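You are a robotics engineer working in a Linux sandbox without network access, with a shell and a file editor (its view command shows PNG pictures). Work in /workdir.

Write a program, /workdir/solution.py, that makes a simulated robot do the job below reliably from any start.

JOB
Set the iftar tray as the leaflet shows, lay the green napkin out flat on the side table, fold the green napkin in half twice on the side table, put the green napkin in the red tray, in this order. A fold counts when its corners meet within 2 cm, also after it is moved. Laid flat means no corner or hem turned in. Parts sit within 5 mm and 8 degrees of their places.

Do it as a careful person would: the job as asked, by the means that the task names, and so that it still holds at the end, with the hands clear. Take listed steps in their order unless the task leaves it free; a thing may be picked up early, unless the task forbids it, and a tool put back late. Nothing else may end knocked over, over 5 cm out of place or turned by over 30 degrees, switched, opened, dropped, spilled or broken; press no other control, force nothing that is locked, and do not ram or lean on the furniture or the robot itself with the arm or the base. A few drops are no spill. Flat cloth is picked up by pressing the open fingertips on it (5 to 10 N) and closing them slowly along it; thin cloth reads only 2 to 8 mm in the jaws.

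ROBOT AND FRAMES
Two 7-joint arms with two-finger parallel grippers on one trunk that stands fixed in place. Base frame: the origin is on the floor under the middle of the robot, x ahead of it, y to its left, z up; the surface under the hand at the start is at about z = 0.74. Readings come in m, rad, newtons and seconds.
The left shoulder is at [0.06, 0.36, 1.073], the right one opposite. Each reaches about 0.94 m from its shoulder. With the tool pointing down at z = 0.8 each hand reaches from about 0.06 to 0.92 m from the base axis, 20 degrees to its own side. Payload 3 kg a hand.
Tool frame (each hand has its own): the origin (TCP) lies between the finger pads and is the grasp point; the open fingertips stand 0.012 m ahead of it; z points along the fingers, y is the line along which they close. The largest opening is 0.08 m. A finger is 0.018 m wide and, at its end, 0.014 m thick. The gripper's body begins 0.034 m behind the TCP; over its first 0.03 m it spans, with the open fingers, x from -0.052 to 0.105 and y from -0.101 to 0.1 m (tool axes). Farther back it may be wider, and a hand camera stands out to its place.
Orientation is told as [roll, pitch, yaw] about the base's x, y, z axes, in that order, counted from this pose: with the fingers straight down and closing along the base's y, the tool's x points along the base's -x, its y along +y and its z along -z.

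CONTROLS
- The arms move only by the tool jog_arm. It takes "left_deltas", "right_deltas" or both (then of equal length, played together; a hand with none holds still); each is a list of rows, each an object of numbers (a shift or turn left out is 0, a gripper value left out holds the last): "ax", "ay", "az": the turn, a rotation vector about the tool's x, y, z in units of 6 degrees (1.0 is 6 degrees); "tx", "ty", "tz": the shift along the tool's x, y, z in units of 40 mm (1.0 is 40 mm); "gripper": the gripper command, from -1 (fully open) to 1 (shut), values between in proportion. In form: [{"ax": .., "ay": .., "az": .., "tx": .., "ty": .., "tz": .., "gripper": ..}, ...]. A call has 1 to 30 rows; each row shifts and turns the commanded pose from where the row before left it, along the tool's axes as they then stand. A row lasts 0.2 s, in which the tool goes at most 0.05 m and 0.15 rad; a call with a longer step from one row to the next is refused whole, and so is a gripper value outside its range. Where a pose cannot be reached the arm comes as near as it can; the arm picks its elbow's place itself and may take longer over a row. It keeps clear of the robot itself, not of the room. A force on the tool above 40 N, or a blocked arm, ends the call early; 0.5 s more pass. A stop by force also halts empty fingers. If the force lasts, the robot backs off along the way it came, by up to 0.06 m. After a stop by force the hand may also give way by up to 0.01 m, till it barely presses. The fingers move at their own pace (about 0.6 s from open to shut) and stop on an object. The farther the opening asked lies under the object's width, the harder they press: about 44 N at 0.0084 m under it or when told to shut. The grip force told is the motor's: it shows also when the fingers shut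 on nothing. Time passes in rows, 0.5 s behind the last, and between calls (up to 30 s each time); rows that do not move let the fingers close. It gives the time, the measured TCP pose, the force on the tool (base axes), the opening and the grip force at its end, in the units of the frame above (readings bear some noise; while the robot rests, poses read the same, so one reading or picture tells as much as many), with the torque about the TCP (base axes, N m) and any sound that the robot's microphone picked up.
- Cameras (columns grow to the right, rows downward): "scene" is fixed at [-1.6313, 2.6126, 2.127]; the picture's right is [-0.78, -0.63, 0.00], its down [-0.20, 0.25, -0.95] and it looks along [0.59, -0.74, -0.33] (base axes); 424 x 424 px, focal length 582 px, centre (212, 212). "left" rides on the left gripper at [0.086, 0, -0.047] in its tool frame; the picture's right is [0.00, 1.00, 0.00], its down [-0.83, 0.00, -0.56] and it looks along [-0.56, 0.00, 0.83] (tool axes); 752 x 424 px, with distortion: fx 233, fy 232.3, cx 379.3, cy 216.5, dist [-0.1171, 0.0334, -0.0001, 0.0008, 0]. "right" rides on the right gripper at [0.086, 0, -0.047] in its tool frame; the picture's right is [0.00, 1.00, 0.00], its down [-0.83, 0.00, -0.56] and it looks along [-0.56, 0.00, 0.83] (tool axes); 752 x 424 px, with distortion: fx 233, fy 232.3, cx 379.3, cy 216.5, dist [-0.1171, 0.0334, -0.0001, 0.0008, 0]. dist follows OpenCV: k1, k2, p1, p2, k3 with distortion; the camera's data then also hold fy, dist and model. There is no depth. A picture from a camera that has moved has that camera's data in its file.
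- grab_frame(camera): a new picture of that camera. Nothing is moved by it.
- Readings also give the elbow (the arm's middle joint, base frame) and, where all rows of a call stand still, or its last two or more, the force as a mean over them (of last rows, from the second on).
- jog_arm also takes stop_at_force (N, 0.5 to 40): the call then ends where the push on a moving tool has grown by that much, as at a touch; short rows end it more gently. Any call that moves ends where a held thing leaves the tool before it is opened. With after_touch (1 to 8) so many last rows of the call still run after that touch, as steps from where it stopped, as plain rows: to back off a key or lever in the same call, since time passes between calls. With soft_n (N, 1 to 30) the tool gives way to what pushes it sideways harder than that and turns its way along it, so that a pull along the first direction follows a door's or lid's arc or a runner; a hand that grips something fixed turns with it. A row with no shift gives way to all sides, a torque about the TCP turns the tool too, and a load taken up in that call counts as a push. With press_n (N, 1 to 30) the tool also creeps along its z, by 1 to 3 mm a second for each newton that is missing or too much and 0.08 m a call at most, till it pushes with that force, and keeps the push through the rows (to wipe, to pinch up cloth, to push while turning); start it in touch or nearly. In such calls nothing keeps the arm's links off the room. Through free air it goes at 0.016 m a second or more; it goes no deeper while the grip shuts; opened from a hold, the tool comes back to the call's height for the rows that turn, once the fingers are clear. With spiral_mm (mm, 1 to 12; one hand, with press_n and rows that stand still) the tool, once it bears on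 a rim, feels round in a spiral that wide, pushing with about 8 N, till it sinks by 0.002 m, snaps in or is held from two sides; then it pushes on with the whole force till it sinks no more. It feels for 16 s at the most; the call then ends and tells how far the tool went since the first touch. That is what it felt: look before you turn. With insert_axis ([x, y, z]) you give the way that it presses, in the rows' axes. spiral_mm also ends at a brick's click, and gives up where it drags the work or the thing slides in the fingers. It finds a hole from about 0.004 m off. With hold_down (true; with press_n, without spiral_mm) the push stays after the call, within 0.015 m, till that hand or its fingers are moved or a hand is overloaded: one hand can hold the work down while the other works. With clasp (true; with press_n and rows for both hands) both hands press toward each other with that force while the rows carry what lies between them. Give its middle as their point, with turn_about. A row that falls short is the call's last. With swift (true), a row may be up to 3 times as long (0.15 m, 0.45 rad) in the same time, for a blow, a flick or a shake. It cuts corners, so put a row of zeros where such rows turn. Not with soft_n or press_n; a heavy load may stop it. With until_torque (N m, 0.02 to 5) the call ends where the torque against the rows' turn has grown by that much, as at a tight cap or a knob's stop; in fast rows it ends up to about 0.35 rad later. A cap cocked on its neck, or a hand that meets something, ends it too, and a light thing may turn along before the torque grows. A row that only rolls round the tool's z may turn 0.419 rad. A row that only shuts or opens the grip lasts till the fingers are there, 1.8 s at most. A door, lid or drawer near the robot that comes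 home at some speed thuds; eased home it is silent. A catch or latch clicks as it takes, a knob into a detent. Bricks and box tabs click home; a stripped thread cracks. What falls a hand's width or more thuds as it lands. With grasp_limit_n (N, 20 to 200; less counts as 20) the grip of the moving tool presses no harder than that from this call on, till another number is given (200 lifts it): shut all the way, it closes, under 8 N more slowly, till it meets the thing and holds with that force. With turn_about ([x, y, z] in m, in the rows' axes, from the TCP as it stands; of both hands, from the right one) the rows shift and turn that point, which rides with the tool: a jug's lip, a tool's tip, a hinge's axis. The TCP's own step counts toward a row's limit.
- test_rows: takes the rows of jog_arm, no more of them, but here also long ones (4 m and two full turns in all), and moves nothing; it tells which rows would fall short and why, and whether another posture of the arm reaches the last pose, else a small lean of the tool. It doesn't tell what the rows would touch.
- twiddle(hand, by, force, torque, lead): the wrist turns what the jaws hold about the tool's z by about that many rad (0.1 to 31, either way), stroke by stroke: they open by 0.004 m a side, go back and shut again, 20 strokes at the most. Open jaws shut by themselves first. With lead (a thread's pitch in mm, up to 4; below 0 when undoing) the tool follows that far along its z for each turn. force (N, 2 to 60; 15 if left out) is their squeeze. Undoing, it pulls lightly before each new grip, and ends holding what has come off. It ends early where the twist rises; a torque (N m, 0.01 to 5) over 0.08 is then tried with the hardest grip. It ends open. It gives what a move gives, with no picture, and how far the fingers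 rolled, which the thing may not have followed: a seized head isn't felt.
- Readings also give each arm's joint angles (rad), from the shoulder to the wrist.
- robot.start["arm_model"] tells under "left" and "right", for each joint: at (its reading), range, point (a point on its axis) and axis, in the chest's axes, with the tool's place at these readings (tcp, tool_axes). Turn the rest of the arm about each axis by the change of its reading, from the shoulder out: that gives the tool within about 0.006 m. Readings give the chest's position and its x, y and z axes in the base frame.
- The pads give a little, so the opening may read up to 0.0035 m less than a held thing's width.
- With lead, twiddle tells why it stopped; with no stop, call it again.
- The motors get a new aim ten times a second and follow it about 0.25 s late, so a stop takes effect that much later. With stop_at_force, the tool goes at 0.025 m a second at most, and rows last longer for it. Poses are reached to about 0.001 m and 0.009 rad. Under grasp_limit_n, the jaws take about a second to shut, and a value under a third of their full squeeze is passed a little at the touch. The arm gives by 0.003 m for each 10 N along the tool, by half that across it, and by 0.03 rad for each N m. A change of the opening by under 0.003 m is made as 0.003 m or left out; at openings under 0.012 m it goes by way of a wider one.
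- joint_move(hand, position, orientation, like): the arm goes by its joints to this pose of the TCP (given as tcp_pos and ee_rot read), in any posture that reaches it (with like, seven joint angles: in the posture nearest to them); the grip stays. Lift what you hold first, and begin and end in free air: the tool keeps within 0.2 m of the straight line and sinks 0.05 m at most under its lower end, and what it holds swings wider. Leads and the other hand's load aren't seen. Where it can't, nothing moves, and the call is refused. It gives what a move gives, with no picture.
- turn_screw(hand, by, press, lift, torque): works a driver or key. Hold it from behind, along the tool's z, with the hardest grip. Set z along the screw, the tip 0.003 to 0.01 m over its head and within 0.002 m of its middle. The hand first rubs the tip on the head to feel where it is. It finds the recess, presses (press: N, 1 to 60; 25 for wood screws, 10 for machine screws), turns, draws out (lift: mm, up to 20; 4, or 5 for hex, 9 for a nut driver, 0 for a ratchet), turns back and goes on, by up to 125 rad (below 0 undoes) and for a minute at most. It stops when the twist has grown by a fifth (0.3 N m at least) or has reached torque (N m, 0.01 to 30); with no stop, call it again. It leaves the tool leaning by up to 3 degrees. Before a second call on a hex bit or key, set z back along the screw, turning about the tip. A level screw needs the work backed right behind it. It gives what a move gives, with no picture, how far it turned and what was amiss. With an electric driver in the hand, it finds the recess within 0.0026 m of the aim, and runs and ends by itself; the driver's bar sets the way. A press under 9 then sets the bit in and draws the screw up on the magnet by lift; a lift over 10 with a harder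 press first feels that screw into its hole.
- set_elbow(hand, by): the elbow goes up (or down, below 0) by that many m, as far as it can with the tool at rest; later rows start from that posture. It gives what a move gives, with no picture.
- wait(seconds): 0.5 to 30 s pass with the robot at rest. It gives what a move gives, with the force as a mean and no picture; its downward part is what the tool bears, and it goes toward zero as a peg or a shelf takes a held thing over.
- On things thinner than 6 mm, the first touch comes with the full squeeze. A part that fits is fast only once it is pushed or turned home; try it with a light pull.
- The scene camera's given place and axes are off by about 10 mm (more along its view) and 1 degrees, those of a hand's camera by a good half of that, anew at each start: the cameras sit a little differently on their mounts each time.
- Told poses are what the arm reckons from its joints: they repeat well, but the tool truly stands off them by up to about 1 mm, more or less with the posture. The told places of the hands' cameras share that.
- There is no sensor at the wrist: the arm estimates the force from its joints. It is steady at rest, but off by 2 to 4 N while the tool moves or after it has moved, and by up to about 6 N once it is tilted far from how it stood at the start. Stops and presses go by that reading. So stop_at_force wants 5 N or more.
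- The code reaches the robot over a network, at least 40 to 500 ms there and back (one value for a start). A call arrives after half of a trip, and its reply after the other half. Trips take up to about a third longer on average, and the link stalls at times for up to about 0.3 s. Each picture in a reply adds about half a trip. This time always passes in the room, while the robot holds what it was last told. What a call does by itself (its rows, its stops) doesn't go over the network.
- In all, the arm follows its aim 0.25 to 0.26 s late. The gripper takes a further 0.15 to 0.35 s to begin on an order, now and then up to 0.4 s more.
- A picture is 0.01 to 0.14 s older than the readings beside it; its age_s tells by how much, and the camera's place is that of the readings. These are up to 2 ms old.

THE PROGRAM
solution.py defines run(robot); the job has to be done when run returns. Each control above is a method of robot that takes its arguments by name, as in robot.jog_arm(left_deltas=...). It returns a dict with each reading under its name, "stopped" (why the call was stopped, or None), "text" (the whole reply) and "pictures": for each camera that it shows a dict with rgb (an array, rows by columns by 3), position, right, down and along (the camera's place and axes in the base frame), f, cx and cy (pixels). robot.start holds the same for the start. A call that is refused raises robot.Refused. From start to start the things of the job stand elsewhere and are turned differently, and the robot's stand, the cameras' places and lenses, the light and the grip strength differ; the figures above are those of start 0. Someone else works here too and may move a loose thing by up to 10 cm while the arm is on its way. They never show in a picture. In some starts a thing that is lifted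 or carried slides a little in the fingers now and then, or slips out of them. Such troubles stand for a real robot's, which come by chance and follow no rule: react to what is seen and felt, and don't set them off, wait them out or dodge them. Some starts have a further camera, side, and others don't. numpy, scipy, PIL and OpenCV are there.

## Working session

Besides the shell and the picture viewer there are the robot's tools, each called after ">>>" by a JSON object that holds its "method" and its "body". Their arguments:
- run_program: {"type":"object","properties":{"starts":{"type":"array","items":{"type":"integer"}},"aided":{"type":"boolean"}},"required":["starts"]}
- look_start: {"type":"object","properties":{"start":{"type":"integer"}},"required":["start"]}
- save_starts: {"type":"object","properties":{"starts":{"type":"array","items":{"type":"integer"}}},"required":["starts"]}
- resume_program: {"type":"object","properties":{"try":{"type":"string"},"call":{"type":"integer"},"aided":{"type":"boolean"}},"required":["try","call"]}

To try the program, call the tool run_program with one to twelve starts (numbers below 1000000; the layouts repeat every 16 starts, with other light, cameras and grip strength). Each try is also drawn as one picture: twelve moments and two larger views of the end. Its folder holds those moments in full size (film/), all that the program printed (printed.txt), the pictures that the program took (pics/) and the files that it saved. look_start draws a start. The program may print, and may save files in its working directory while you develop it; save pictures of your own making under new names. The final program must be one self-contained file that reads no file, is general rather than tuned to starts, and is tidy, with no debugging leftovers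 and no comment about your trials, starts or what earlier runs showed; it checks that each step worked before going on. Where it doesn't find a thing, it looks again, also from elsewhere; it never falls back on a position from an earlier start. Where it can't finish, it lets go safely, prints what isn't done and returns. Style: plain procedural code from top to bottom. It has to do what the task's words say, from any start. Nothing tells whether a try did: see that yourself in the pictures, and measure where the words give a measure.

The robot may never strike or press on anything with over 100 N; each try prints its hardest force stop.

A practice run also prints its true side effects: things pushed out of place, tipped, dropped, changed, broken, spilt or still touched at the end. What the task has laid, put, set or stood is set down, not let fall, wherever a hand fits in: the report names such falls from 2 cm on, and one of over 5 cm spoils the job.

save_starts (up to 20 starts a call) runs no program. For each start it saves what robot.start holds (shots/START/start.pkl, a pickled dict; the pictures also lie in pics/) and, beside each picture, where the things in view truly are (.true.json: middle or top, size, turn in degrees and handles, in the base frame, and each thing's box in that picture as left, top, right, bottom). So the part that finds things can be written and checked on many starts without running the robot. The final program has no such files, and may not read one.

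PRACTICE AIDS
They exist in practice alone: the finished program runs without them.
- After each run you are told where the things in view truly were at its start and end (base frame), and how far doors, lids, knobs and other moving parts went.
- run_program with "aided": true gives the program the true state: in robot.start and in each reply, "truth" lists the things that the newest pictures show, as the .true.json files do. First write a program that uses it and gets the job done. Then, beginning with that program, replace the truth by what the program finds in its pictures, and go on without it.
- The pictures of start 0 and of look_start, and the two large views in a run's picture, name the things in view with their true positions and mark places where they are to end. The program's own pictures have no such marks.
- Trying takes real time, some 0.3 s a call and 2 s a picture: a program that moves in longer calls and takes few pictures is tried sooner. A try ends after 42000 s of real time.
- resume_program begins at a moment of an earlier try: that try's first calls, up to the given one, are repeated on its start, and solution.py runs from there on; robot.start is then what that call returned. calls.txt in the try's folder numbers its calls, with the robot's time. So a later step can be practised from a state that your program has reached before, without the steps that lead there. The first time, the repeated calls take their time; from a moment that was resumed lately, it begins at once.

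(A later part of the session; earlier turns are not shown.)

```bash
cd /workdir && cat src/c_tray.py src/d_room.py
```

```text
# ---------------------------------------------------------------- the tray and its two rings

TRAY_Z = 0.744
RING_RADIUS = 0.0338
# Places on the tray as the leaflet shows it from above: x to the right, y toward the rings.
BOWL_RING = np.array([-0.046, 0.096])
GLASS_RING = np.array([0.052, 0.096])
FREE_END = np.array([0.0, -0.055])
TRAY_HALF = np.array([0.11, 0.16])


def is_red(rgb):
    r, g, b = np.moveaxis(rgb.astype(np.float32), -1, 0)
    return (r > 1.22 * g + 4) & (g - b < 0.36 * (r - g) + 0.12 * g)


def yellowness(view):
    if "yellowness" not in view:
        rgb = view["rgb"].astype(np.float32)
        view["yellowness"] = rgb[..., 1] - rgb[..., 2]
    return view["yellowness"]


def circle(count):
    return direction(np.arange(count) * 360.0 / count).T


def ring_kernel(radius, width, cell):
    """Answers to a thin bright circle, and not to the edge of a disc."""
    reach = int((radius + 4 * width) / cell)
    off = (np.hypot(*np.mgrid[-reach:reach + 1, -reach:reach + 1]) * cell - radius) / width
    kernel = (1 - off ** 2) * np.exp(-off ** 2 / 2)
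    return ((kernel - kernel.mean()) / np.abs(kernel).sum()).astype(np.float32)


def peaks(score, count, spacing):
    """The cells of the highest local maxima, best first."""
    cells = np.argwhere((score == ndimage.maximum_filter(score, spacing)) & (score > 0))
    return [tuple(c) for c in cells[np.argsort(-score[tuple(cells.T)])[:count]]]


def ring_pixels(view, centre, reach=0.007):
    """Pixels on the middle line of the printed ring near centre."""
    radii = RING_RADIUS + np.arange(-reach - 0.003, reach + 0.00301, 0.00025)
    spokes = circle(72)
    pixels = project(view, raised(centre + spokes[:, None] * radii[None, :, None], TRAY_Z))
    ridge = -ndimage.gaussian_filter1d(sample(yellowness(view), pixels), 5, axis=1, order=2, mode="nearest") * 25
    top = ridge[:, 12:-12].argmax(1) + 12
    rows = np.arange(len(spokes))
    colours = sample(view["rgb"], pixels).astype(np.float32)
    good = is_red(colours[:, :6].mean(1)) & is_red(colours[:, -6:].mean(1)) & sample(clear_pixels(view), pixels).all(1)
    good &= ridge[rows, top] > max(3.0, 0.4 * np.percentile(ridge[rows, top], 75))
    return pixels[rows, top][good]


def fit_circle(points, start, radius):
    return least_squares(lambda c: np.linalg.norm(points - c, axis=1) - radius, start, loss="soft_l1", f_scale=0.001).x


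def rings_in(view):
    """Centres of the printed rings that the view shows, and the red cells around them."""
    middle = camera_pose(view)[0][:2]
    grid = plan_grid(middle - 0.55, middle + 0.55, 0.002)
    rgb, valid = plan_of(view, grid, TRAY_Z)
    red = is_red(cv2.blur(rgb, (3, 3))) & valid
    score = cv2.filter2D((rgb[..., 1] - rgb[..., 2]) * valid, -1, ring_kernel(RING_RADIUS, 0.003, 0.002))
    score *= cv2.blur(red.astype(np.float32), (17, 17)) > 0.6
    rings = []
    for cell in peaks(score, 4, 25):
        pixels = ring_pixels(view, grid[cell])
        if len(pixels) >= 36:
            rings.append(fit_circle(on_plane(view, pixels, TRAY_Z), grid[cell], RING_RADIUS))
    return rings, grid[red]


def placed(frame, points):
    """Base xy of points given in a frame (x, y, heading of its first axis)."""
    return frame[:2] + np.asarray(points) @ np.array([direction(frame[2]), direction(frame[2] + 90)])


def within(frame, points):
    return (np.asarray(points) - frame[:2]) @ np.array([direction(frame[2]), direction(frame[2] + 90)]).T


def tray_from_rings(view):
    """The frame of the empty tray, or None if the view does not show both rings."""
    rings, red = rings_in(view)
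    best, most = None, 3000
    for bowl in rings:
        for glass in rings:
            if abs(np.linalg.norm(glass - bowl) - (GLASS_RING - BOWL_RING)[0]) < 0.012:
                frame = np.array([0.0, 0.0, heading(glass - bowl)])
                frame[:2] = (bowl + glass) / 2 - placed(frame, (BOWL_RING + GLASS_RING) / 2)
                inside = (np.abs(within(frame, red)) < TRAY_HALF).all(1).sum()
                if inside > most:
                    best, most = frame, inside
    return best


def fit_mount(hand, views, tray):
    """Fit the camera's mount and the tray's frame to the rings in the views. Gives the frame and the misfit."""
    seen = []
    for view in views:
        for centre in rings_in(view)[0]:
            ring = min((BOWL_RING, GLASS_RING), key=lambda r: np.linalg.norm(placed(tray, r) - centre))
            seen.append((view, ring, ring_pixels(view, centre)))
    if len(seen) < 6:
        return tray, np.inf

    def misfit(x):
        S["mount"][hand] = x[:6].copy()
        radii = [np.linalg.norm(on_plane(view, pixels, TRAY_Z) - placed(x[6:], ring), axis=1) for view, ring, pixels in seen]
        return np.concatenate([np.concatenate(radii) - RING_RADIUS, np.repeat(0.01 * x[:6], 25)])

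    fit = least_squares(misfit, np.r_[S["mount"][hand], tray], loss="soft_l1", f_scale=0.0005, x_scale=[0.01] * 8 + [1])
    return fit.x[6:], float(np.sqrt(np.mean(misfit(fit.x) ** 2)))


# ---------------------------------------------------------------- the leaflet, and room for the hands

LEAFLET_LEAN = np.radians(28)
# The red patches in the leaflet's lower row of panels: across the sheet, and up along it.
LEAFLET_PATCHES = ([(0.116, 0.019), (0.187, 0.019), (0.187, 0.122), (0.116, 0.122)],
                   [(0.028, 0.112), (0.096, 0.104), (0.073, 0.035), (0.006, 0.045)],
                   [(-0.198, 0.014), (-0.078, 0.014), (-0.078, 0.06), (-0.19, 0.06)],
                   [(-0.078, 0.014), (0.0, 0.014), (0.0, 0.03), (-0.078, 0.03)])
SHOULDER = {"left": np.array([0.06, 0.36, 1.073]), "right": np.array([0.06, -0.36, 1.073])}


def on_leaflet(frame, grid):
    """Base points of sheet points (up, across); the frame lies in the middle of the sheet's foot."""
    xy = placed(frame, np.stack([grid[..., 1], grid[..., 0] * np.sin(LEAFLET_LEAN)], -1))
    return np.concatenate([xy, TABLE_Z + grid[..., :1] * np.cos(LEAFLET_LEAN)], -1)


def find_leaflet(view):
    """The leaflet's frame and how well it matches the view (1 at best)."""
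    cell = 0.005
    model = np.zeros((27, 85), np.float32)
    for patch in LEAFLET_PATCHES:
        cv2.fillPoly(model, [np.round((np.array(patch) + [0.21, 0]) / cell).astype(np.int32)], 1)
    rgb = cv2.blur(view["rgb"], (3, 3)).astype(np.float32)
    red = np.where(clear_pixels(view), is_red(rgb) & (rgb[..., 0] > 1.3 * rgb[..., 1]), 0.4).astype(np.float32)
    grid = plan_grid([0, -0.65], [0.134, 0.65], cell)
    best, best_match = None, -1.0
    for x in np.arange(0.52, 0.96, 0.008):
        for yaw in np.arange(-123.0, -56.0, 3.0):
            frame = np.array([x, view["position"][1], yaw])
            match = cv2.matchTemplate(sample(red, project(view, on_leaflet(frame, grid))), model, cv2.TM_CCOEFF_NORMED)[0]
            if match.max() > best_match:
                best, best_match = np.r_[placed(frame, [grid[0, match.argmax() + 42, 1], 0]), yaw], match.max()
    return best, best_match


def note_leaflet(frame):
    sheet = on_leaflet(frame, plan_grid([0, -0.215], [0.305, 0.216], 0.01)).reshape(-1, 3)
    stand = raised(placed(frame, plan_grid([-0.215, 0], [0.216, 0.2], 0.01).reshape(-1, 2)), TABLE_Z + 0.003)
    S["leaflet"] = frame
    S["obstacles"]["leaflet"] = np.vstack([sheet, stand])


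def note_tray(frame):
    cells = plan_grid(-TRAY_HALF, TRAY_HALF + 0.001, 0.005).reshape(-1, 2)
    rim = cells[(np.abs(cells) > TRAY_HALF - 0.006).any(1)]
    S["tray"] = frame
    S["obstacles"]["tray"] = raised(placed(frame, rim), TABLE_Z + 0.016)


def hand_boxes(opening):
    """The hand as boxes (low corner, high corner) in its tool frame; the fingers come first."""
    half = opening / 2
    return np.array([[[-0.009, half, -0.01], [0.009, half + 0.014, TIP]],
                     [[-0.009, -half - 0.014, -0.01], [0.009, -half, TIP]],
                     [[-0.011, half + 0.003, -0.034], [0.011, half + 0.026, -0.01]],
                     [[-0.011, -half - 0.026, -0.034], [0.011, -half - 0.003, -0.01]],
                     [[-0.026, -0.103, -0.11], [0.026, 0.103, -0.034]],
                     [[-0.052, -0.02, -0.11], [-0.026, 0.02, -0.034]],
                     [[0.026, -0.025, -0.1], [0.106, 0.025, -0.034]],
                     [[-0.055, -0.06, -0.3], [0.06, 0.06, -0.09]]])


def clearance(place, axes, opening=MAX_GAP, ignore=()):
    """The least distance of the hand in this pose from the known things, the wall and, fingers aside, the table."""
    boxes = hand_boxes(opening)
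    body = place + np.vstack([box_corners(*box.T) for box in boxes[4:]]) @ axes.T
    least = min(0.1, body[:, 2].min() - TABLE_Z, body[:, 1].min() - S["wall"])
    for name, points in S["obstacles"].items():
        near = points[np.abs(points - place).max(1) < 0.33]
        if name not in ignore and len(near):
            local = ((near - place) @ axes)[:, None]
            outside = np.maximum(boxes[:, 0] - local, local - boxes[:, 1])
            least = min(least, (np.linalg.norm(np.maximum(outside, 0), axis=2) + np.minimum(outside.max(2), 0)).min())
    return least


def wrist_of(hand, place, axes):
    """The wrist's place from the shoulder in this pose, and its twist and its bend in degrees, with the elbow upright."""
    arm = place - 0.207 * axes[:, 2] - SHOULDER[hand]
    ahead = unit(at(arm, 0))
    outward = unit(ahead - axes[:, 2] * (ahead @ axes[:, 2]))
    wrist = arm - 0.088 * outward
    twist = heading([-outward @ axes[:, 0], -outward @ axes[:, 1]]) - (45 if hand == "right" else -45)
    slant = np.degrees(np.arccos(min((wrist @ wrist + 0.0476) / (0.786 * np.linalg.norm(wrist)), 1))) + 12
    return wrist, wrap(twist), heading([wrist @ ahead, wrist[2]]) - slant - heading([axes[:, 2] @ ahead, axes[2, 2]])


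def reach_margin(hand, place, axes):
    """How far the pose lies inside the arm's reach, in metres; below 0 it is out of reach."""
    wrist, twist, _ = wrist_of(hand, place, axes)
    return min(0.705 - np.linalg.norm(wrist), np.linalg.norm(wrist) - 0.2, (148 - abs(twist)) * 0.003)


def in_reach(hand, place, axes):
    """The pose at place, leaned toward or away from the shoulder as little as the arm needs."""
    place = np.asarray(place, float)
    hinge = np.cross(place - SHOULDER[hand], UP)
    leaned = (turn(hinge, lean) @ axes for lean in sorted(range(-45, 46, 3), key=abs))
    return place, next((a for a in leaned if reach_margin(hand, place, a) > 0), axes)


def viewing_pose(target, yaw, pitch, distance):
    """The pose in which the camera sees target from that distance, well clear of the fingers."""
    axes = attitude(yaw, pitch)
    sight = axes @ np.array([-np.sin(np.radians(42)), 0, np.cos(np.radians(42))])
    return target - distance * sight - axes @ CAMERA_PLACE, axes


def way_is_clear(hand, start, goal, opening=MAX_GAP, ignore=(), margin=0.012):
    first, last = angles_of(hand, start[1]), angles_of(hand, goal[1])
    count = int(max(np.linalg.norm(goal[0] - start[0]) / 0.02, np.abs(last - first).sum() / 10)) + 2
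    return all(clearance(start[0] + part * (goal[0] - start[0]), axes_of(first + part * (last - first)), opening, ignore) > margin
               for part in np.linspace(0, 1, count)[1:-1])


def route(hand, goal, lowest=0.0, opening=MAX_GAP, ignore=()):
    """Poses that lead to goal: up as far as is needed, across, and down."""
    start = pose(hand)
    for back in (0.0, 0.08):
        for z in np.arange(max(lowest, min(start[0][2], goal[0][2])), 1.06, 0.02):
            path = [(at(p, max(z, p[2])), axes) for p, axes in (start, goal)]
            if back:
                path[1:1] = [(p - [back if p[0] > 0.45 else 0, 0, 0], axes) for p, axes in path]
            if all(way_is_clear(hand, a, b, opening, ignore) for a, b in zip(path, path[1:])):
                return path + [goal]
    return [(at(p, max(1.06, p[2])), axes) for p, axes in (start, goal)] + [goal]


def look_at(hand, target, yaw, pitch=25.0, distance=0.24):
    """A view of target from about the asked side, or None if the hand finds no room for it."""
    for more_yaw in (0, 20, -20, 45, -45):
        for more_pitch, farther in ((0, 0), (0, 0.04), (-15, 0.02), (-15, 0.07), (-30, 0.05), (-30, 0.12), (-40, 0.16)):
            goal = viewing_pose(target, yaw + more_yaw, max(pitch + more_pitch, -20), distance + farther)
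            if reach_margin(hand, *goal) > 0 and clearance(*goal) > 0.025:
                path = {hand: route(hand, goal)}
                if feasible(path):
                    follow(path, opening=MAX_GAP)
                    return look(hand)
    return None


def bearing(hand, xy):
    return heading(np.asarray(xy)[:2] - SHOULDER[hand][:2])


def swing_to(hand, place, axes):
    """Go to a pose in free air by the joints, ending with the elbow upright."""
    swing, twist = np.radians([bearing(hand, place - 0.2 * axes[:, 2]), angles_of(hand, axes)[0]]) * (1 if hand == "left" else -1)
    S["reading"] = S["robot"].joint_move(
        hand=hand, position=place.tolist(), orientation=Rotation.from_matrix(axes @ TOOL_DOWN).as_euler("xyz").tolist(),
        like=[-swing, 0.0, 0.0, 2.2, 0.0, 1.0, twist - swing])
    require(not S["reading"]["stopped"], "a move by the joints was stopped")


def straighten(hand):
    """Stand the elbow of an empty, raised hand upright again, where it keeps off the wall and the other arm."""
    joints = S["reading"][hand + "_joint angles"]
    if pose(hand)[0][2] > 0.95 and (abs(joints[2]) > 0.5 or abs(joints[4]) > 1.5):
        attempt(swing_to, hand, *pose(hand))


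def travel(hand, goal, lowest=0.0, opening=MAX_GAP):
    """Take the empty hand to goal."""
    straighten(hand)
    follow({hand: route(hand, goal, lowest, opening)}, opening=opening)


def park(hand):
    """Take the empty hand out of the other's way."""
    y, yaw = (0.62, -45) if hand == "left" else (min(-0.38, S["tray"][1] - 0.36), 30)
    goal = np.array([0.42, y, 1.05]), attitude(yaw)
    if np.linalg.norm(pose(hand)[0] - goal[0]) > 0.02:
        place, axes = pose(hand)
        for z in (0.98, 0.93, 0.88):
            if place[2] > z - 0.01 or attempt(move, hand, *in_reach(hand, at(place, z), axes)):
                break
        if not attempt(travel, hand, goal, 1.0):
            require(pose(hand)[0][2] > 0.86, f"the {hand} arm is stuck")
            swing_to(hand, *goal)
    straighten(hand)


def calibrate(hand):
    """Look at the two rings from several sides and fit the camera's mount to them."""
    side = 1 if hand == "right" else -1
    target = at(placed(S["tray"], (BOWL_RING + GLASS_RING) / 2), TRAY_Z)
    views = [look_at(hand, target, bearing(hand, target) + side * yaw, pitch, distance)
             for yaw, pitch, distance in ((-50, 28, 0.25), (0, -5, 0.3), (55, 30, 0.34), (115, 20, 0.25))]
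    frame, misfit = fit_mount(hand, [view for view in views if view], S["tray"])
    return frame if misfit < 0.0007 else None


def find_tray(hand):
    """Find the empty tray from above, looking from further places if need be."""
    y = S["tray"][1] if "tray" in S else pose(hand)[0][1] + 0.05
    for x, aside in ((0.5, 0.0), (0.58, 0.1), (0.45, -0.1), (0.5, 0.2)):
        move(hand, [x, y + aside, 1.05], attitude(0, 20), opening=MAX_GAP)
        frame = tray_from_rings(look(hand))
        if frame is not None:
            note_tray(frame)
            return True
    return False


def locate_leaflet(hand):
    for aside in (0.0, 0.12, -0.12):
        move(hand, [0.53, S["tray"][1] + aside, 1.05], attitude(0, -12))
        frame, match = find_leaflet(look(hand))
        if match > 0.55:
            note_leaflet(frame)
            return True
    return False


def edge_on_line(view, inside, way, length):
    """How far from a place inside it the table top ends along way, or None: its tint is greener than all beyond it."""
    grid = placed(np.r_[inside, heading(way)], plan_grid([0, -0.06], [length, 0.06], 0.001))
    rgb, valid = plan_of(view, grid, TABLE_Z)
    seen = valid.sum(1) > 20
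    if seen.sum() < 100:
        return None
    colours = np.ma.median(np.ma.array(np.log(rgb + 10), mask=~np.dstack([valid] * 3)), 1)
    colours = np.column_stack([np.interp(np.arange(len(seen)), np.flatnonzero(seen), channel) for channel in colours[seen].T])
    slope = np.linalg.norm(ndimage.gaussian_filter1d(colours, 1.5, axis=0, order=1), axis=1)
    fading = -ndimage.gaussian_filter1d(colours[:, 1] - colours[:, 0], 5, order=1)
    edge = np.argmax(np.minimum(slope, 0.03) * np.minimum(fading, 0.003) * np.linspace(1, 0.5, len(seen)))
    edge = max(edge - 4, 0) + slope[max(edge - 4, 0):edge + 5].argmax()
    return 0.001 * edge if fading[edge] > 0.001 else None


def measure_table():
    """Find the table's left and front edges. The wall stands at its right end."""
    for x, aside in ((0.45, 0.48), (0.5, 0.4), (0.42, 0.55)):
        y = S["tray"][1] + aside
        travel("left", (np.array([x, y, 1.05]), attitude(0, 20)))
        view = look("left")
        left = edge_on_line(view, [x, y - 0.1], direction(90), 0.35)
        front = left and edge_on_line(view, [x, y - 0.18 + left], direction(180), 0.3)
        if front:
            S["table"], S["wall"] = (x - front, y - 0.1 + left), y - 0.1 + left - TABLE_WIDTH
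            return True
    return False
```

```bash
cd /workdir && cat src/e_parts.py exp/common.py build.sh t5.py dev.py
```

```text
# ---------------------------------------------------------------- finding the parts

# A part is known by a point on its axis and that axis: the middle of the rim for the coaster, the bowl
# and the glass, the middle of the disc for the cover, the middle for a date.
RADIUS = {"coaster": 0.0297, "bowl": 0.0417, "glass": 0.029, "cover": 0.031, "date": 0.009}
HEIGHT = {"coaster": 0.016, "bowl": 0.025, "glass": 0.088, "cover": 0.009, "date": 0.0087}    # of that point
GLASS_FOOT_RADIUS = 0.024
GLASS_SLOPE = np.arctan2(RADIUS["glass"] - GLASS_FOOT_RADIUS, HEIGHT["glass"])
KNOB_RADIUS = 0.007
KNOB_TOP = 0.024       # above the cover's disc
DATE_LENGTH = 0.036
BOARD_Z = 0.75


def line_maps(view):
    """For eight directions, how clearly an edge or a thin line runs that way through each pixel."""
    if "lines" not in view:
        rgb = view["rgb"].astype(np.float32)
        rows, columns = np.mgrid[-7:8, -7:8]
        energy = []
        for angle in np.arange(8) * np.pi / 8:
            along = columns * np.cos(angle) + rows * np.sin(angle)
            across = rows * np.cos(angle) - columns * np.sin(angle)
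            bell = np.exp(-along ** 2 / 14 - across ** 2 / 2.2)
            kernels = [shape * bell - bell * (shape * bell).sum() / bell.sum() for shape in (across, across ** 2)]
            energy.append(np.sqrt(sum(cv2.filter2D(channel, -1, kernel / np.linalg.norm(kernel)) ** 2 for kernel in kernels
                                      for channel in (rgb.mean(2), 0.4 * (rgb[..., 0] - rgb[..., 2])))))
        energy = np.array(energy)
        usual = energy.mean(0)
        scale = 1.5 * np.median(usual) + 0.7 * cv2.GaussianBlur(usual, (0, 0), 5) + 0.7 * energy.max(0) + 1.0
        view["lines"] = ((energy - usual) / scale * clear_pixels(view)).astype(np.float16)
    return view["lines"]


def crosswise(axis, hint):
    """Two unit vectors across each axis, the first also across hint."""
    first = np.cross(axis, hint)
    first /= np.linalg.norm(first, axis=-1, keepdims=True) + 1e-12
    return first, np.cross(axis, first)


def loop(centre, first, second, count):
    spokes = circle(count)[np.r_[:count, 0]]
    return centre[:, None] + spokes[:, :1] * first[:, None] + spokes[:, 1:] * second[:, None]


def outlines(kind, centre, axis, eye):
    """The curves by which a part shows from eye, for a stack of its possible poses."""
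    if kind == "date":
        def stretch(v, factor):
            return v + axis * (v * axis).sum(1, keepdims=True) * (factor - 1)
        factor = DATE_LENGTH / 2 / RADIUS[kind]
        sight = stretch(eye - centre, 1 / factor)
        first, second = crosswise(sight / np.linalg.norm(sight, axis=1, keepdims=True), axis)
        return [loop(centre, stretch(first, factor) * RADIUS[kind], stretch(second, factor) * RADIUS[kind], 24)]
    first, second = crosswise(axis, eye - centre)
    radius = RADIUS[kind] - (0.0 if kind == "cover" else 0.0007)
    curves = [loop(centre, first * radius, second * radius, 20 if kind == "glass" else 36)]
    if kind == "cover":
        curves.append(loop(centre + KNOB_TOP * axis, first * KNOB_RADIUS, second * KNOB_RADIUS, 12))
    if kind == "glass":
        foot = centre - HEIGHT[kind] * axis
        curves.append(loop(foot, first * GLASS_FOOT_RADIUS, second * GLASS_FOOT_RADIUS, 14))
        curves += [np.linspace(foot + side * first * GLASS_FOOT_RADIUS, centre + side * first * radius, 11, axis=1) for side in (-1, 1)]
    return curves


def outline_match(views, kind, centre, axis):
    """How well each pose's outlines lie on lines in the views, from about 0 to 1."""
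    total, seen = np.zeros(len(centre)), np.zeros(len(centre))
    for view in views:
        curves = [project(view, curve) for curve in outlines(kind, centre, axis, camera_pose(view)[0])]
        middle = np.concatenate([(c[:, 1:] + c[:, :-1]) / 2 for c in curves], 1)
        way = np.concatenate([c[:, 1:] - c[:, :-1] for c in curves], 1)
        layer = np.round(np.arctan2(way[..., 1], way[..., 0]) * 8 / np.pi).astype(int) % 8
        maps = line_maps(view)
        middle = np.clip(middle, 0, np.array(maps.shape[:0:-1]) - 1.001)
        (column, row), (u, v) = np.moveaxis(middle.astype(int), -1, 0), np.moveaxis(middle % 1, -1, 0)
        total += ((maps[layer, row, column] * (1 - u) + maps[layer, row, column + 1] * u) * (1 - v)
                  + (maps[layer, row + 1, column] * (1 - u) + maps[layer, row + 1, column + 1] * u) * v).mean(1)
        seen += clear_pixels(view)[row, column].mean(1)
    return total / np.maximum(seen, max(0.8, 0.6 * len(views)))


def refine(views, part, shift=0.004, lean=0.1, rise=None):
    """The pose near the part's that matches the views best."""
    random = np.random.default_rng(0)
    mean = np.r_[part["centre"], part["axis"]]
    spread = np.diag([shift, shift, shift if rise is None else rise, lean, lean, lean]) ** 2
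    for _ in range(9):
        tries = random.multivariate_normal(mean, spread, 240)
        tries[:, 3:] /= np.linalg.norm(tries[:, 3:], axis=1, keepdims=True)
        match = outline_match(views, part["kind"], tries[:, :3], tries[:, 3:])
        best = tries[np.argsort(-match)[:20]]
        mean, spread = best.mean(0), 0.8 * np.cov(best.T) + 0.2 * spread
    return dict(part, centre=mean[:3], axis=unit(mean[3:]), match=float(match.max()))


def best_of(views, kind, centre, axis):
    axis = np.broadcast_to(axis, centre.shape)
    match = np.concatenate([outline_match(views, kind, centre[i:i + 2000], axis[i:i + 2000]) for i in range(0, len(centre), 2000)])
    return {"kind": kind, "centre": centre[match.argmax()], "axis": axis[match.argmax()], "match": float(match.max())}


def colour_at(views, centre, radius):
    """The median colour of a level disc over the views that see it."""
    points = raised(centre[:2] + circle(12)[None] * np.array([0.3, 0.65, 1.0])[:, None, None] * radius, centre[2])
    colours = [sample(view["rgb"], project(view, points))[sample(clear_pixels(view), project(view, points)) > 0] for view in views]
    colours = np.vstack(colours)
    return np.median(colours, 0) + 1.0 if len(colours) else np.zeros(3)


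def is_yellow(rgb):
    r, g, b = np.moveaxis(rgb.astype(np.float32), -1, 0)
    return (g - b > 0.4 * r) & (r > g) & (r > 50)


def is_green(rgb):
    r, g, b = np.moveaxis(rgb.astype(np.float32), -1, 0)
    return (g - r > 0.2 * g + 2) & (g - b > 0.12 * g)


def has_its_colour(views, part):
    kind = part["kind"]
    colour = colour_at(views, part["centre"], RADIUS[kind] * 0.65)
    if kind == "date":
        return colour[0] > 1.4 * colour[1] and not is_yellow(colour)
    if kind == "cover":
        return bool(is_yellow(colour))
    return kind == "glass" or np.ptp(colour) < 0.33 * colour.max()


def over_views(views, grid, z, measure):
    """The mean over the views of a measure of their plans at height z, leaving out the one that gives most."""
    layers = []
    for view in views:
        rgb, valid = plan_of(view, grid, z)
        layers.append(np.where(valid, measure(rgb, cv2.erode(valid.astype(np.float32), np.ones((5, 5)))), np.nan))
    count = np.isfinite(layers).sum(0)
    layers = np.nan_to_num(layers)
    return np.where(count > 1, (layers.sum(0) - 0.8 * layers.max(0)) / (count - 0.8), layers.sum(0) * (1 if len(views) == 1 else 0.3))


def roundness(rgb, valid, radius, cell):
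    """For each cell of a plan, how much of a circle round it is an edge."""
    grey = cv2.GaussianBlur(np.log(rgb + 25), (0, 0), 0.7)
    slope = np.gradient(grey, axis=0) + 1j * np.gradient(grey, axis=1)
    doubled = (slope ** 2).sum(2)
    doubled *= valid / (np.abs(doubled) + 0.002)
    reach = int(radius / cell) + 4
    offset = np.add.outer(np.arange(-reach, reach + 1), 1j * np.arange(-reach, reach + 1))
    kernel = np.exp(-((np.abs(offset) * cell - radius) / 0.003) ** 2 + 2j * np.angle(offset))
    kernel /= np.abs(kernel).sum()
    return cv2.filter2D(doubled.real.copy(), -1, kernel.real.copy()) + cv2.filter2D(doubled.imag.copy(), -1, kernel.imag.copy())


def likely_spots(views, kind, low, high, count):
    """Places within the bounds where a level part of this kind may be."""
    cell = 0.002
    grid = plan_grid(np.asarray(low) - 0.05, np.asarray(high) + 0.05, cell)
    z = 0.746 + HEIGHT[kind]

    def measure(rgb, valid):
        if kind == "cover":
            return cv2.GaussianBlur(is_yellow(rgb) * valid, (0, 0), 8)
        if kind == "date":
            light = cv2.GaussianBlur(np.log(rgb[..., 0] + rgb[..., 2] + 10), (0, 0), 1)
            dark = cv2.morphologyEx(light, cv2.MORPH_BLACKHAT, cv2.getStructuringElement(cv2.MORPH_ELLIPSE, (21, 21)))
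            dark *= rgb[..., 0] > 1.3 * rgb[..., 1]
            return cv2.GaussianBlur(cv2.erode(dark, np.ones((4, 4))), (0, 0), 3)
        return roundness(rgb, valid, RADIUS[kind] - 0.001, cell)

    score = over_views(views, grid, z, measure) * ((grid > low) & (grid < high)).all(2) * off_leaflet(grid)
    return [at(grid[spot], z) for spot in peaks(score, count, 9)]


def off_leaflet(xy):
    across, back = np.moveaxis(within(S["leaflet"], xy), -1, 0)
    return (np.abs(across) > 0.21) | (back < 0)


def lying_glass_poses(spot, reach, step):
    """Rim centres and axes of a glass that lies on its side with its middle near spot."""
    middles = raised(plan_grid(spot[:2] - reach, spot[:2] + reach, step).reshape(-1, 2), spot[2])
    axes = raised(circle(24) * np.cos(GLASS_SLOPE), np.sin(GLASS_SLOPE))
    middles, axes = np.repeat(middles, len(axes), 0), np.tile(axes, (len(middles), 1))
    return middles + axes * HEIGHT["glass"] / 2, axes


def lying_glass_spots(views, low, high, others, count):
    """Places where the views show lines that none of the other things accounts for."""
    grid = plan_grid(low, high, 0.002)
    z = TABLE_Z + 0.027
    free = off_leaflet(grid)
    for part in others:
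        free &= np.linalg.norm(grid - part["centre"][:2], axis=2) > RADIUS[part["kind"]] + 0.02
    total, seen = 0.0, 0.5
    for view in views:
        pixels = project(view, raised(grid, z))
        rgb = cv2.GaussianBlur(view["rgb"].astype(np.float32), (0, 0), 1.5)
        tint = cv2.medianBlur((100 + 150 * (rgb[..., 0] - rgb[..., 2]) / (rgb.max(2) + 10)).clip(0, 255).astype(np.uint8), 9)
        plain = (cv2.morphologyEx(tint, cv2.MORPH_GRADIENT, np.ones((11, 11))) < 22) & (clear_pixels(view) > 0)
        plain = plain.astype(np.uint8)
        sheet = project(view, S["obstacles"]["leaflet"])
        cv2.fillConvexPoly(plain, cv2.convexHull(np.clip(sheet, -30, np.array(plain.shape[::-1]) + 30).astype(np.int32)), 0)
        lines = np.maximum(line_maps(view).max(0).astype(np.float32) - 0.3, 0) * plain
        total = total + cv2.GaussianBlur(sample(lines, pixels) * free, (0, 0), 12)
        seen = seen + cv2.GaussianBlur(sample(clear_pixels(view), pixels).astype(np.float32), (0, 0), 12)
    return [at(grid[spot], z) for spot in peaks(total / seen * free, count, 25)]


def find_parts(views, kind, low, high, others=(), count=1):
    """Up to count parts of a kind within the bounds, best match first, none of them in the place of others."""
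    found = []
    for spot in likely_spots(views, kind, low, high, 3 + 2 * count):
        part = {"kind": kind, "centre": spot, "axis": UP}
        if has_its_colour(views, part):
            if kind == "date":
                part = best_of(views, kind, np.tile(spot, (12, 1)), raised(circle(24)[:12], 0))
            found.append(refine(views, part, 0.003, 0.03 if kind == "glass" else 0.15))
    if kind == "glass" and max([part["match"] for part in found], default=0) < 0.4:
        for spot in lying_glass_spots(views, low, high, others, 3):
            found.append(refine(views, best_of(views, kind, *lying_glass_poses(spot, 0.039, 0.003)), 0.003, 0.06))
    kept = []
    for part in sorted(found, key=lambda p: -p["match"]):
        apart = all(np.linalg.norm(middle_of(part) - middle_of(other)) > 0.7 * (RADIUS[kind] + RADIUS[other["kind"]])
                    for other in [*others, *kept])
        if apart and part["match"] > (0.16 if kind == "glass" else 0.28) and has_its_colour(views, part):
            kept.append(part)
    return kept[:count]


def middle_of(part):
    return part["centre"] - part["axis"] * (HEIGHT["glass"] / 2 if part["kind"] == "glass" else 0.0)


def tilt_of(part):
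    """Degrees by which the part leans from the way it is to sit."""
    slope = np.degrees(np.arcsin(np.clip(part["axis"][2], -1, 1)))
    return abs(slope) if part["kind"] == "date" else 90 - slope


import pickle, time, builtins, sys, traceback
np.set_printoptions(precision=4,suppress=True,linewidth=200)
cv2.setNumThreads(1)
_f=open('log.txt','w'); _p=open('log.pkl','wb')
def print(*a,**k):
    k.pop('flush',None); builtins.print(*a,**k,file=_f,flush=True)
def tr(name):
    return [t for t in S.get('truth',[]) if t['name']==name]
def _truth(r):
    if r.get('truth'):
        names={t['name'] for t in r['truth']}
        S['truth']=[t for t in S.get('truth',[]) if t['name'] not in names]+r['truth']
def look(hand,tag=''):
    r=S['robot'].grab_frame(camera=hand); _truth(r)
    v=dict(r['pictures'][hand],hand=hand,tool=pose(hand),gap=gap(hand))
    S['npic']=S.get('npic',-1)+1
    who='/'.join(f.name for f in traceback.extract_stack()[:-1] if f.name in globals() and f.name not in('run','main','_run'))
    pickle.dump(dict(v,rgb=cv2.imencode('.png',v['rgb'])[1],truth=r.get('truth'),poses={h:pose(h) for h in HANDS},tag=tag or who,n=S['npic'],mount={h:m.copy() for h,m in S['mount'].items()},state={k:S[k] for k in ('tray','leaflet','table','board','things') if k in S}),_p); _p.flush()
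    print(f"  [pic {S['npic']} {hand} call {S['robot'].n} t {S['reading']['time']} {who}]")
    v['n']=S['npic']
    return v
def rep(h,tag=''):
    r=S['reading']; print(tag,'call',S['robot'].n,'t',r['time'],round(time.time()-S['t0']),r['stopped'],pose(h)[0],angles_of(h,pose(h)[1]).round(1),'F',force(h),'gap',gap(h),r[h+'_finger_force'],flush=True)
def nap():
    n=tr('green napkin')[0]; print('   napkin',n['own_corners'],n['lies_open'],n['top_z']); return np.array(n['own_corners']),np.array(n['centre'])
def keep(name):
    pickle.dump({k:v for k,v in S.items() if k not in('robot','reading','t0','npic')},open(f'{name}.pkl','wb'))
def restore(path):
    S.update(pickle.load(open('/workdir/runs/'+path+'.pkl','rb')))
class Wrap:
    def __init__(s,r): s.r=r; s.n=0
    def __getattr__(s,k):
        a=getattr(s.r,k)
        if k in('start','Refused'): return a
        def f(**kw):
            s.n+=1; r=a(**kw); _truth(r)
            extra=[l for l in r['text'].split('\n') if not l.startswith(('time','left_','right_','chest','head pan','taken','left joints','right joints','stops so far'))]
            if extra and 'every row is in reach' not in r['text']: print('    !',s.n,k,' | '.join(extra)[:300])
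            if 'right_elbow' in r and r['right_elbow'][1]<min(-0.47,S.get('elb',0)-0.01): S['elb']=r['right_elbow'][1]; print('    elbow',s.n,r['right_elbow'],[f.name for f in traceback.extract_stack()][-6:-2])
            return r
        return f
_run=globals().get('run')
def run(robot):
    robot=Wrap(robot)
    S.update(robot=robot,reading=robot.start,truth=robot.start.get('truth',[]),t0=time.time(),mount={h:np.zeros(6) for h in HANDS},obstacles={},wall=-1.0,table=(0.0,1.0))
    try: (globals().get('main') or _run)(robot)
    except Exception as e: print("EXC",repr(e),[(f.name,f.lineno) for f in traceback.extract_tb(e.__traceback__)][1:])
_TRAYS=np.array([[.552,-.247],[.529,-.245],[.491,-.283],[.422,-.032],[.424,-.219],[.45,-.042],[.49,-.126],[.411,-.118],[.537,-.228],[.464,.047],[.423,-.036],[.448,-.175],[.42,-.087],[.542,-.252],[.447,-.12],[.434,-.162]])
def layout():
    c=[t for t in tr('red tray') if 'centre' in t][0]['centre']; return int(np.linalg.norm(_TRAYS-c[:2],axis=1).argmin())
import os
START=int(os.getcwd().split('start')[-1]) if 'start' in os.getcwd() else -1
def spy(name,after=None):
    f=globals()[name]
    def g(*a,**k):
        short=lambda x:'{..}' if isinstance(x,dict) else '[..]' if isinstance(x,list) and x and isinstance(x[0],dict) else np.round(x,4) if isinstance(x,float) else x
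        r=f(*a,**k); print(f"{name} call {S['robot'].n} t {S['reading']['time']}:",*[short(x) for x in a],'->',short(r))
        if after: after(r,*a)
        return r
    globals()[name]=g
def true_room():
    T=[t for t in tr('red tray') if 'centre' in t][0]; note_tray(np.r_[T['centre'][:2],T['yaw']])
    L=tr('iftar tray leaflet')[0]; note_leaflet(np.r_[placed(np.r_[L['centre'][:2],L['yaw']],[0,-0.096]),L['yaw']])
    tb=tr('side table')[0]['top']; S['table']=(tb[0]-0.409,tb[1]+0.6185); S['wall']=tb[1]-0.61
RUNNO=int(os.path.basename(os.getcwd())[:3]) if 'start' in os.getcwd() else -1
def seen(n,*a):
    F,sd,ms=rectangle_of(n); print('   area',round(n['area']/0.09,3),n['whole'],F.round(3),(sd*1000).round(),(ms*1000).round())
    if tr('green napkin'):
        C,c=nap(); print('   dist',sorted(int(1000*np.linalg.norm(a-b)) for a,b in itertools.combinations(C,2)))
def rel(r,*a):
    if tr('green napkin'):
        C=np.array(tr('green napkin')[0]['own_corners']); print('   rel',((C-pose('left')[0])@turn(UP,angles_of('left',pose('left')[1])[0])*1000).round().astype(int).tolist())
def spy_cloth():
    spy('see_napkin',seen); spy('pinch',lambda r,P,*a:[rep(h,'   ') for h in P]); spy('lowest_tip',lambda *a:tr('green napkin') and nap()); spy('wing_in',rel)
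    spy('shut_on_cloth',lambda r,h:rep(h,'   '))
    for n in ('lift_napkin','take_lowest_corner','take_side_corner','lay_flat','fold_once','fold_again','draw_into_tray','free_the_hands'): spy(n,lambda *a,n=n:keep(n+str(S['robot'].n)))
def jts(tag=''):
    print('   joints',tag,*[np.round(S['reading'][h+'_joint angles'],2) for h in HANDS],*[np.round(S['reading'][h+'_elbow'],2) for h in HANDS])
def held(way,tag=''):
    C=np.array(tr('green napkin')[0]['own_corners']); m=(pose('left')[0]+pose('right')[0])/2
    L=np.column_stack([(C-m)[:,:2]@way,(C-m)[:,:2]@left_of(way),C[:,2]-TABLE_Z])
    print('  ',tag,'call',S['robot'].n,'h',int(1000*(m[2]-TABLE_Z)),(L*1000).round().astype(int).tolist(),'top',tr('green napkin')[0]['top_z'],[gap(h) for h in HANDS])
#!/bin/sh
cd /workdir; cat src/*.py exp/common.py exp/$1.py > solution.py; python3 -m py_compile solution.py
from dev import *
NAME={'cover':'glass cover','bowl':'date bowl','coaster':'steel coaster','date':'date','glass':'tea glass'}
MID={'cover':0.0075,'bowl':-0.0125,'coaster':-0.008,'date':0,'glass':-0.044}
def load(s):
    V=views(f'005_start{s}',lambda v:v['hand']=='right')
    S['mount']['right']=np.zeros(6); C=[v for v in V if 'calib' in v['tag']]
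    note_tray(fit_mount('right',C,S['tray'])[0]); note_leaflet(S['leaflet'])
    for v in V: v.pop('clear',0)
    return V,[v for v in V if v['tag']=='look_at']
def show(p,V):
    k=p['kind']; m=p['centre']+p['axis']*MID[k]
    T=min([t for v in V for t in v['truth'] if t['name']==NAME[k]],key=lambda t:np.linalg.norm(m-t['centre']))
    return f"{k[:4]} {p['match']:.2f} {np.round((m-T['centre'])*1000).astype(int)} {tilt_of(p):.0f}/{T['tilt']}"+(f" y{wrap(heading(p['axis'])-T['yaw']-(90 if k=='glass' else 0),180):.0f}" if k=='date' or tilt_of(p)>60 else '')
if __name__=='__main__':
  for s in (0,1,2,3,4,6,7,8,9,10,11,14):
    V,W=load(s); W=W[:3]; t=time.time()
    lo,hi=[0.22,S['tray'][1]-0.55],[0.88,S['tray'][1]+0.15]
    P=[]
    for k in NAME: P+=find_parts(W,k,lo,hi,P,4 if k=='date' else 2)
    print(s,round(time.time()-t,1),' | '.join(show(p,V) for p in P))
import sys,pickle,glob,time
for f in sorted(glob.glob('/workdir/src/*.py')): exec(compile(open(f).read(),f,'exec'))
np.set_printoptions(precision=4,suppress=True,linewidth=200)
PIX=0.0
def views(d,sel=None):
    if not d.startswith(('runs','/')): d='/workdir/runs/'+d
    f=open(f'{d}/log.pkl','rb'); V=[]
    while True:
        try: v=pickle.load(f)
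        except Exception: break
        S['mount']=v['mount']
        if sel is None or (sel(v) if callable(sel) else v['n'] in sel):
            v['rgb']=cv2.imdecode(v['rgb'],1); V.append(v); S.update(v['state'])
    S.setdefault('obstacles',{}); S.setdefault('wall',-1.0)
    return V
def tru(V,name):
    for v in V:
        t=[t for t in v['truth'] if t['name']==name]
        if t: return t
def save(n,im):
    im=np.clip(im,0,255).astype(np.uint8)
    cv2.imwrite(f'/workdir/v/{n}.png',im[...,::-1] if im.ndim==3 else im)
def tile(ims,cols):
    ims=list(ims)
    while len(ims)%cols: ims.append(ims[0]*0)
    return np.vstack([np.hstack(ims[i:i+cols]) for i in range(0,len(ims),cols)])
```

```bash
cd /workdir && cat src/h_napkin.py src/i_air.py
```

```text
# ---------------------------------------------------------------- seeing the napkin

NAPKIN = 0.30
CHECK = 0.029         # from stripe to stripe of its pattern; a stripe runs along each hem
CLOTH_CELL = 0.001


def napkin_in(view, middle, z=TABLE_Z + 0.002):
    """The napkin's outline (counter-clockwise from above) and the plan it was taken from, or None."""
    grid = plan_grid(middle - 0.36, middle + 0.36, CLOTH_CELL)
    rgb, valid = plan_of(view, grid, z)
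    red, green, blue = np.moveaxis(cv2.GaussianBlur(rgb, (0, 0), 0.8), -1, 0)
    greenness = (green - red) / (green + 15)
    plain = np.median(greenness[valid & (np.abs(greenness) < 0.2)])
    mask = ((greenness > plain + 0.12) & (green > blue) & valid).astype(np.uint8)
    mask &= cv2.dilate(cv2.erode((greenness > plain + 0.22).astype(np.uint8), np.ones((5, 5))), np.ones((41, 41)))
    mask = cv2.morphologyEx(mask, cv2.MORPH_OPEN, np.ones((3, 3)))
    mask = cv2.morphologyEx(mask, cv2.MORPH_CLOSE, cv2.getStructuringElement(cv2.MORPH_ELLIPSE, (21, 21)))
    contour = max(cv2.findContours(mask, cv2.RETR_EXTERNAL, cv2.CHAIN_APPROX_NONE)[0], key=cv2.contourArea, default=None)
    if contour is None or cv2.contourArea(contour) * CLOTH_CELL ** 2 < 0.004:
        return None
    filled = cv2.fillPoly(np.zeros_like(mask), [contour], 1)
    outline = grid[contour[:, 0, 1], contour[:, 0, 0]]
    if cv2.contourArea(outline.astype(np.float32), oriented=True) < 0:
        outline = outline[::-1]
    hidden = cv2.erode(valid.astype(np.uint8), np.ones((7, 7)), borderValue=0) == 0
    return {"outline": outline, "middle": grid[filled > 0].mean(0), "area": filled.sum() * CLOTH_CELL ** 2,
            "whole": not (hidden & (filled > 0)).any(), "origin": grid[0, 0], "light": np.log(rgb[..., 0] + 20)}


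def weave_at(napkin, xy):
    """The checked pattern round xy as a complex number: its clearness, and four times its heading."""
    cells = (xy + plan_grid([-0.02, -0.02], [0.02, 0.02], CLOTH_CELL) - napkin["origin"]) / CLOTH_CELL
    light = cv2.GaussianBlur(sample(napkin["light"], cells[..., ::-1]), (0, 0), 1.2)
    slope = np.gradient(light, axis=0) + 1j * np.gradient(light, axis=1)
    return (np.abs(slope) ** 2 * np.exp(4j * np.angle(slope))).sum() / ((np.abs(slope) ** 2).sum() + 1e-9)


def depth_in(napkin, xy):
    """How far xy lies inside the outline."""
    return cv2.pointPolygonTest(napkin["outline"].astype(np.float32), tuple(map(float, xy)), True)


def corners_of(napkin):
    """Tips of the outline, those most like a flat corner first, each with the heading of its diagonal."""
    outline, tips = napkin["outline"], []
    for i in range(0, len(outline), 2):
        sides = unit(outline[(i + 40) % len(outline)] - outline[i]), unit(outline[i - 40] - outline[i])
        inward = left_of(unit(sides[0] - sides[1]))
        if inward @ sides[0] > 0.3:
            weave = -weave_at(napkin, outline[i] + 0.04 * inward) * np.exp(-4j * np.radians(heading(inward)))
            tips.append((inward @ sides[0], weave, outline[i], heading(inward) + np.angle(weave, deg=True) / 4))
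    tips = [tip for tip in tips if all(tip[0] >= other[0] or np.linalg.norm(tip[2] - other[2]) > 0.03 for other in tips)]
    return [tip[2:] for tip in sorted(tips, key=lambda tip: abs(tip[0] - 0.7) - tip[1].real)]


def rectangle_of(napkin):
    """The least rectangle round the outline: its frame, its sides, and how far the outline stays from its corners."""
    centre, sides, angle = cv2.minAreaRect((napkin["outline"] / CLOTH_CELL).astype(np.float32))
    frame, sides = np.r_[np.array(centre) * CLOTH_CELL, angle], np.array(sides) * CLOTH_CELL
    if sides[0] < sides[1]:
        frame[2], sides = angle - 90, sides[::-1]
    corners = placed(frame, np.array([[1, 1], [-1, 1], [-1, -1], [1, -1]]) * sides / 2)
    return frame, sides, np.linalg.norm(napkin["outline"][:, None] - corners, axis=2).min(0)


def lies_as(napkin, length, width, slack):
    """Whether the napkin fills a rectangle of these sides right into its corners."""
    _, sides, missing = rectangle_of(napkin)
    return np.abs(sides - [length, width]).max() < slack and missing.max() < slack + 0.003 and napkin["area"] > 0.9 * length * width


def edge_toward(napkin, way):
    """The middle of the napkin's side that faces this way, its outward direction, and how far off the other side is."""
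    frame, sides, _ = rectangle_of(napkin)
    quarter = round((heading(way) - frame[2]) / 90)
    outward = direction(frame[2] + 90 * quarter)
    return frame[:2] + outward * sides[quarter % 2] / 2, outward, sides[quarter % 2]


def halfway(napkin, xy, way):
    """The napkin's middle on the line through xy along way, from its outline and its middle stripe."""
    local = within(np.r_[xy, heading(way)], napkin["outline"])
    ends = local[np.abs(local[:, 1]) < 0.004, 0]
    middle = (ends.min() + ends.max()) / 2
    strip = plan_grid([-1.5 * CHECK, -0.008], [1.5 * CHECK, 0.008], CLOTH_CELL)
    cells = (placed(np.r_[xy + middle * way, heading(way)], strip) - napkin["origin"]) / CLOTH_CELL
    light = sample(napkin["light"], cells[..., ::-1]).mean(1)
    stripe = np.angle((light - light.mean()) @ np.exp(2j * np.pi * strip[:, 0, 0] / CHECK)) * CHECK / (2 * np.pi)
    return xy + (middle + 0.6 * stripe) * way


def see_napkin(hand, middle, z=TABLE_Z + 0.002):
    """Look down on the napkin, from new places until it is wholly in the picture."""
    napkin, axes = None, attitude(-90 if hand == "left" else 90, 18)
    for aside in ([0, 0], [0, 0.15], [0.15, 0], [-0.15, 0], [0, -0.15], [0, -0.3]):
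        spot = napkin["middle"] if napkin else middle + aside
        camera = at(np.clip(spot, [0.36, -1], [0.62, 1]) + 0.04 * axes[:2, 0], 1.1)
        travel(hand, in_reach(hand, camera - axes @ CAMERA_PLACE, axes), 0.9)
        napkin = napkin_in(look(hand), spot, z)
        if napkin and napkin["whole"]:
            break
    require(napkin, "the napkin is not to be seen")
    return napkin


# ---------------------------------------------------------------- seeing the hanging napkin

def cloth_pixels(view):
    """1 where the picture shows the napkin."""
    if "cloth" not in view:
        red, green, blue = np.moveaxis(cv2.GaussianBlur(view["rgb"].astype(np.float32), (0, 0), 0.8), -1, 0)
        greenness = (green - red) / (green + 15)
        plain = np.median(greenness[np.abs(greenness) < 0.15])
        mask = ((greenness > plain + 0.14) & (green > 1.08 * blue)).astype(np.uint8)
        mask = cv2.morphologyEx(mask, cv2.MORPH_OPEN, np.ones((2, 2)))
        mask = cv2.morphologyEx(mask, cv2.MORPH_CLOSE, cv2.getStructuringElement(cv2.MORPH_ELLIPSE, (21, 21)))
        view["cloth"] = cv2.fillPoly(mask, cv2.findContours(mask, cv2.RETR_EXTERNAL, cv2.CHAIN_APPROX_SIMPLE)[0], 1)
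        view["paleness"] = -greenness
        view["off_cloth"] = ndimage.distance_transform_edt(1 - view["cloth"]).astype(np.float32) * clear_pixels(view)
    return view["cloth"]


def off_cloth(views, points):
    """How far each point lies outside the napkin's outline in the view that shows it farthest out, in metres."""
    points = np.asarray(points)
    rows = np.resize(points.reshape(-1, 3), (points.size // 3000 + 1, 1000, 3))
    farthest = 0
    for view in views:
        cloth_pixels(view)
        depth = (rows - camera_pose(view)[0]) @ camera_pose(view)[1][:, 2]
        farthest = np.maximum(farthest, sample(view["off_cloth"], project(view, rows)) * depth / view["f"])
    return farthest.ravel()[:points.size // 3].reshape(points.shape[:-1])


def hull_of(views, low, high, cell):
    """The points of a box that no view shows to be free of cloth."""
    points = np.stack(np.meshgrid(*(np.arange(a, b, cell) for a, b in zip(low, high)), indexing="ij"), -1).reshape(-1, 3)
    for view in views:
        points = points[off_cloth([view], points) < 0.004] if len(points) else points
    shown = sum(sample(cloth_pixels(view), project(view, points[:32000, None]))[:, 0] for view in views) if len(points) else 0
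    return points[:32000][shown > len(views) / 2].reshape(-1, 3)


def wing_axes(places):
    """Corners under a hand at the origin, with the ways up their hems and along their wings.

    A place is x, y, the distance from the hand, the wing's heading, and the hem's slant within the wing."""
    corners = np.column_stack([places[:, :2], -np.sqrt(places[:, 2] ** 2 - (places[:, :2] ** 2).sum(1))])
    wings = raised(direction(places[:, 3]).T, 0)
    ups = -corners / places[:, 2:3] + places[:, 4:5] * wings
    ups /= np.linalg.norm(ups, axis=1, keepdims=True)
    wings -= ups * (wings * ups).sum(1, keepdims=True)
    return corners, ups, wings / np.linalg.norm(wings, axis=1, keepdims=True)


def corner_match(views, places):
    """How well the views show at each place both sets of stripes, ending as they do at a corner."""
    corners, ups, wings = wing_axes(places)
    up, along = 0.005 + CHECK / 4 * np.arange(-4, 10), 0.005 + CHECK / 4 * np.arange(-4, 7)
    points = corners[:, None, None] + up[:, None, None] * ups[:, None, None] + along[:, None] * wings[:, None, None]
    stripes = np.array([3.0, -1, -1, -1] * 3)
    match = 0
    for view in views:
        pixels = project(view, points.reshape(len(places), -1, 3))
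        pale = sample(view["paleness"], pixels).reshape(points.shape[:3])
        spread = pale[:, 4:, 4:].std((1, 2)) + 0.02
        fit = 1
        for rows in (pale, pale.swapaxes(1, 2)):
            pattern = stripes[:rows.shape[1] - 4] - stripes[:rows.shape[1] - 4].mean()
            strength = pattern @ rows[:, 4:] / (len(pattern) * pattern.std())
            fit = fit * np.maximum(strength[:, 5:8].mean(1) - np.maximum(strength[:, :3].mean(1), 0), 0) / spread
        match = match + fit
    return match


def wing_in(views):
    """The freest side corner of a napkin that hangs by a corner from the origin: worth, place and way along its wing."""
    def outside(places, up, along):
        corners, ups, wings = wing_axes(places)
        return off_cloth(views, corners + up * ups + along * wings)

    def worth(places):
        free = np.minimum(outside(places, 0.02, -0.012), outside(places, -0.012, 0.005))
        edged = np.clip(free / 0.01, 0, 1) * (outside(places, 0.012, 0.012) < 0.005)
        return edged * corner_match(views, places)

    across = np.arange(-0.12, 0.12, 0.004)
    places = np.stack(np.meshgrid(across, across, 0.25, np.arange(0, 360, 15.0), 0), -1).reshape(-1, 5)
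    places = places[outside(places, 0.005, 0.008) < 0.005]
    places = places[(outside(places, 0.005, 0.04) < 0.008) & (outside(places, 0.01, -0.012) > 0.003)]
    places = np.vstack([places + [0, 0, more, 0, 0] for more in np.arange(0, 0.05, 0.004)])
    places = places[(outside(places, 0.012, 0.012) < 0.005) & (outside(places, -0.012, 0.005) > 0.002)][:30000]
    if not len(places):
        return 0.0, None, None
    chance = np.random.default_rng(0)
    for keep, scatter in ((200, 1.0), (60, 0.7), (20, 0.4)):
        places = places[np.argsort(-worth(places))[:keep]]
        steps = chance.normal(size=(25 * len(places), 5)) * [0.0025, 0.0025, 0.0025, 8, 0.08]
        places = np.vstack([places, np.repeat(places, 25, 0) + scatter * steps])
    best = places[[worth(places).argmax()]]
    corners, _, wings = wing_axes(best)
    return worth(best)[0], corners[0], wings[0]


def lowest_tip(views, top):
    """The lowest corner of the napkin that hangs from top, the way from it into the cloth and its plane's heading, or None."""
    hull = hull_of(views, top - [0.15, 0.15, 0.46], top + [0.15, 0.15, -0.12], 0.006)
    if len(hull) < 50:
        return None
    tip = hull[hull[:, 2] < hull[:, 2].min() + 0.01].mean(0)
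    for _ in range(2):
        way = unit(hull[np.linalg.norm(hull - tip, axis=1) < 0.06].mean(0) - tip)
        ends = []
        for view in views:
            here, beyond = project(view, [tip, tip - 0.01 * way])
            pixels = np.argwhere(cloth_pixels(view))[:, ::-1] - here
            ends.append(here + pixels[(pixels @ unit(beyond - here) - 0.6 * np.linalg.norm(pixels, axis=1)).argmax()])
        tip = least_squares(lambda p: np.ravel([project(view, p) for view in views]) - np.ravel(ends), tip, loss="cauchy", f_scale=4).x
    section = hull[np.abs(np.linalg.norm(hull - tip, axis=1) - 0.04) < 0.008]
    if len(section) < 5:
        return None
    way = unit(section.mean(0) - tip)
    return tip - 0.006 * way, way, heading(np.linalg.eigh(np.cov(section[:, :2].T))[1][:, 1])
```

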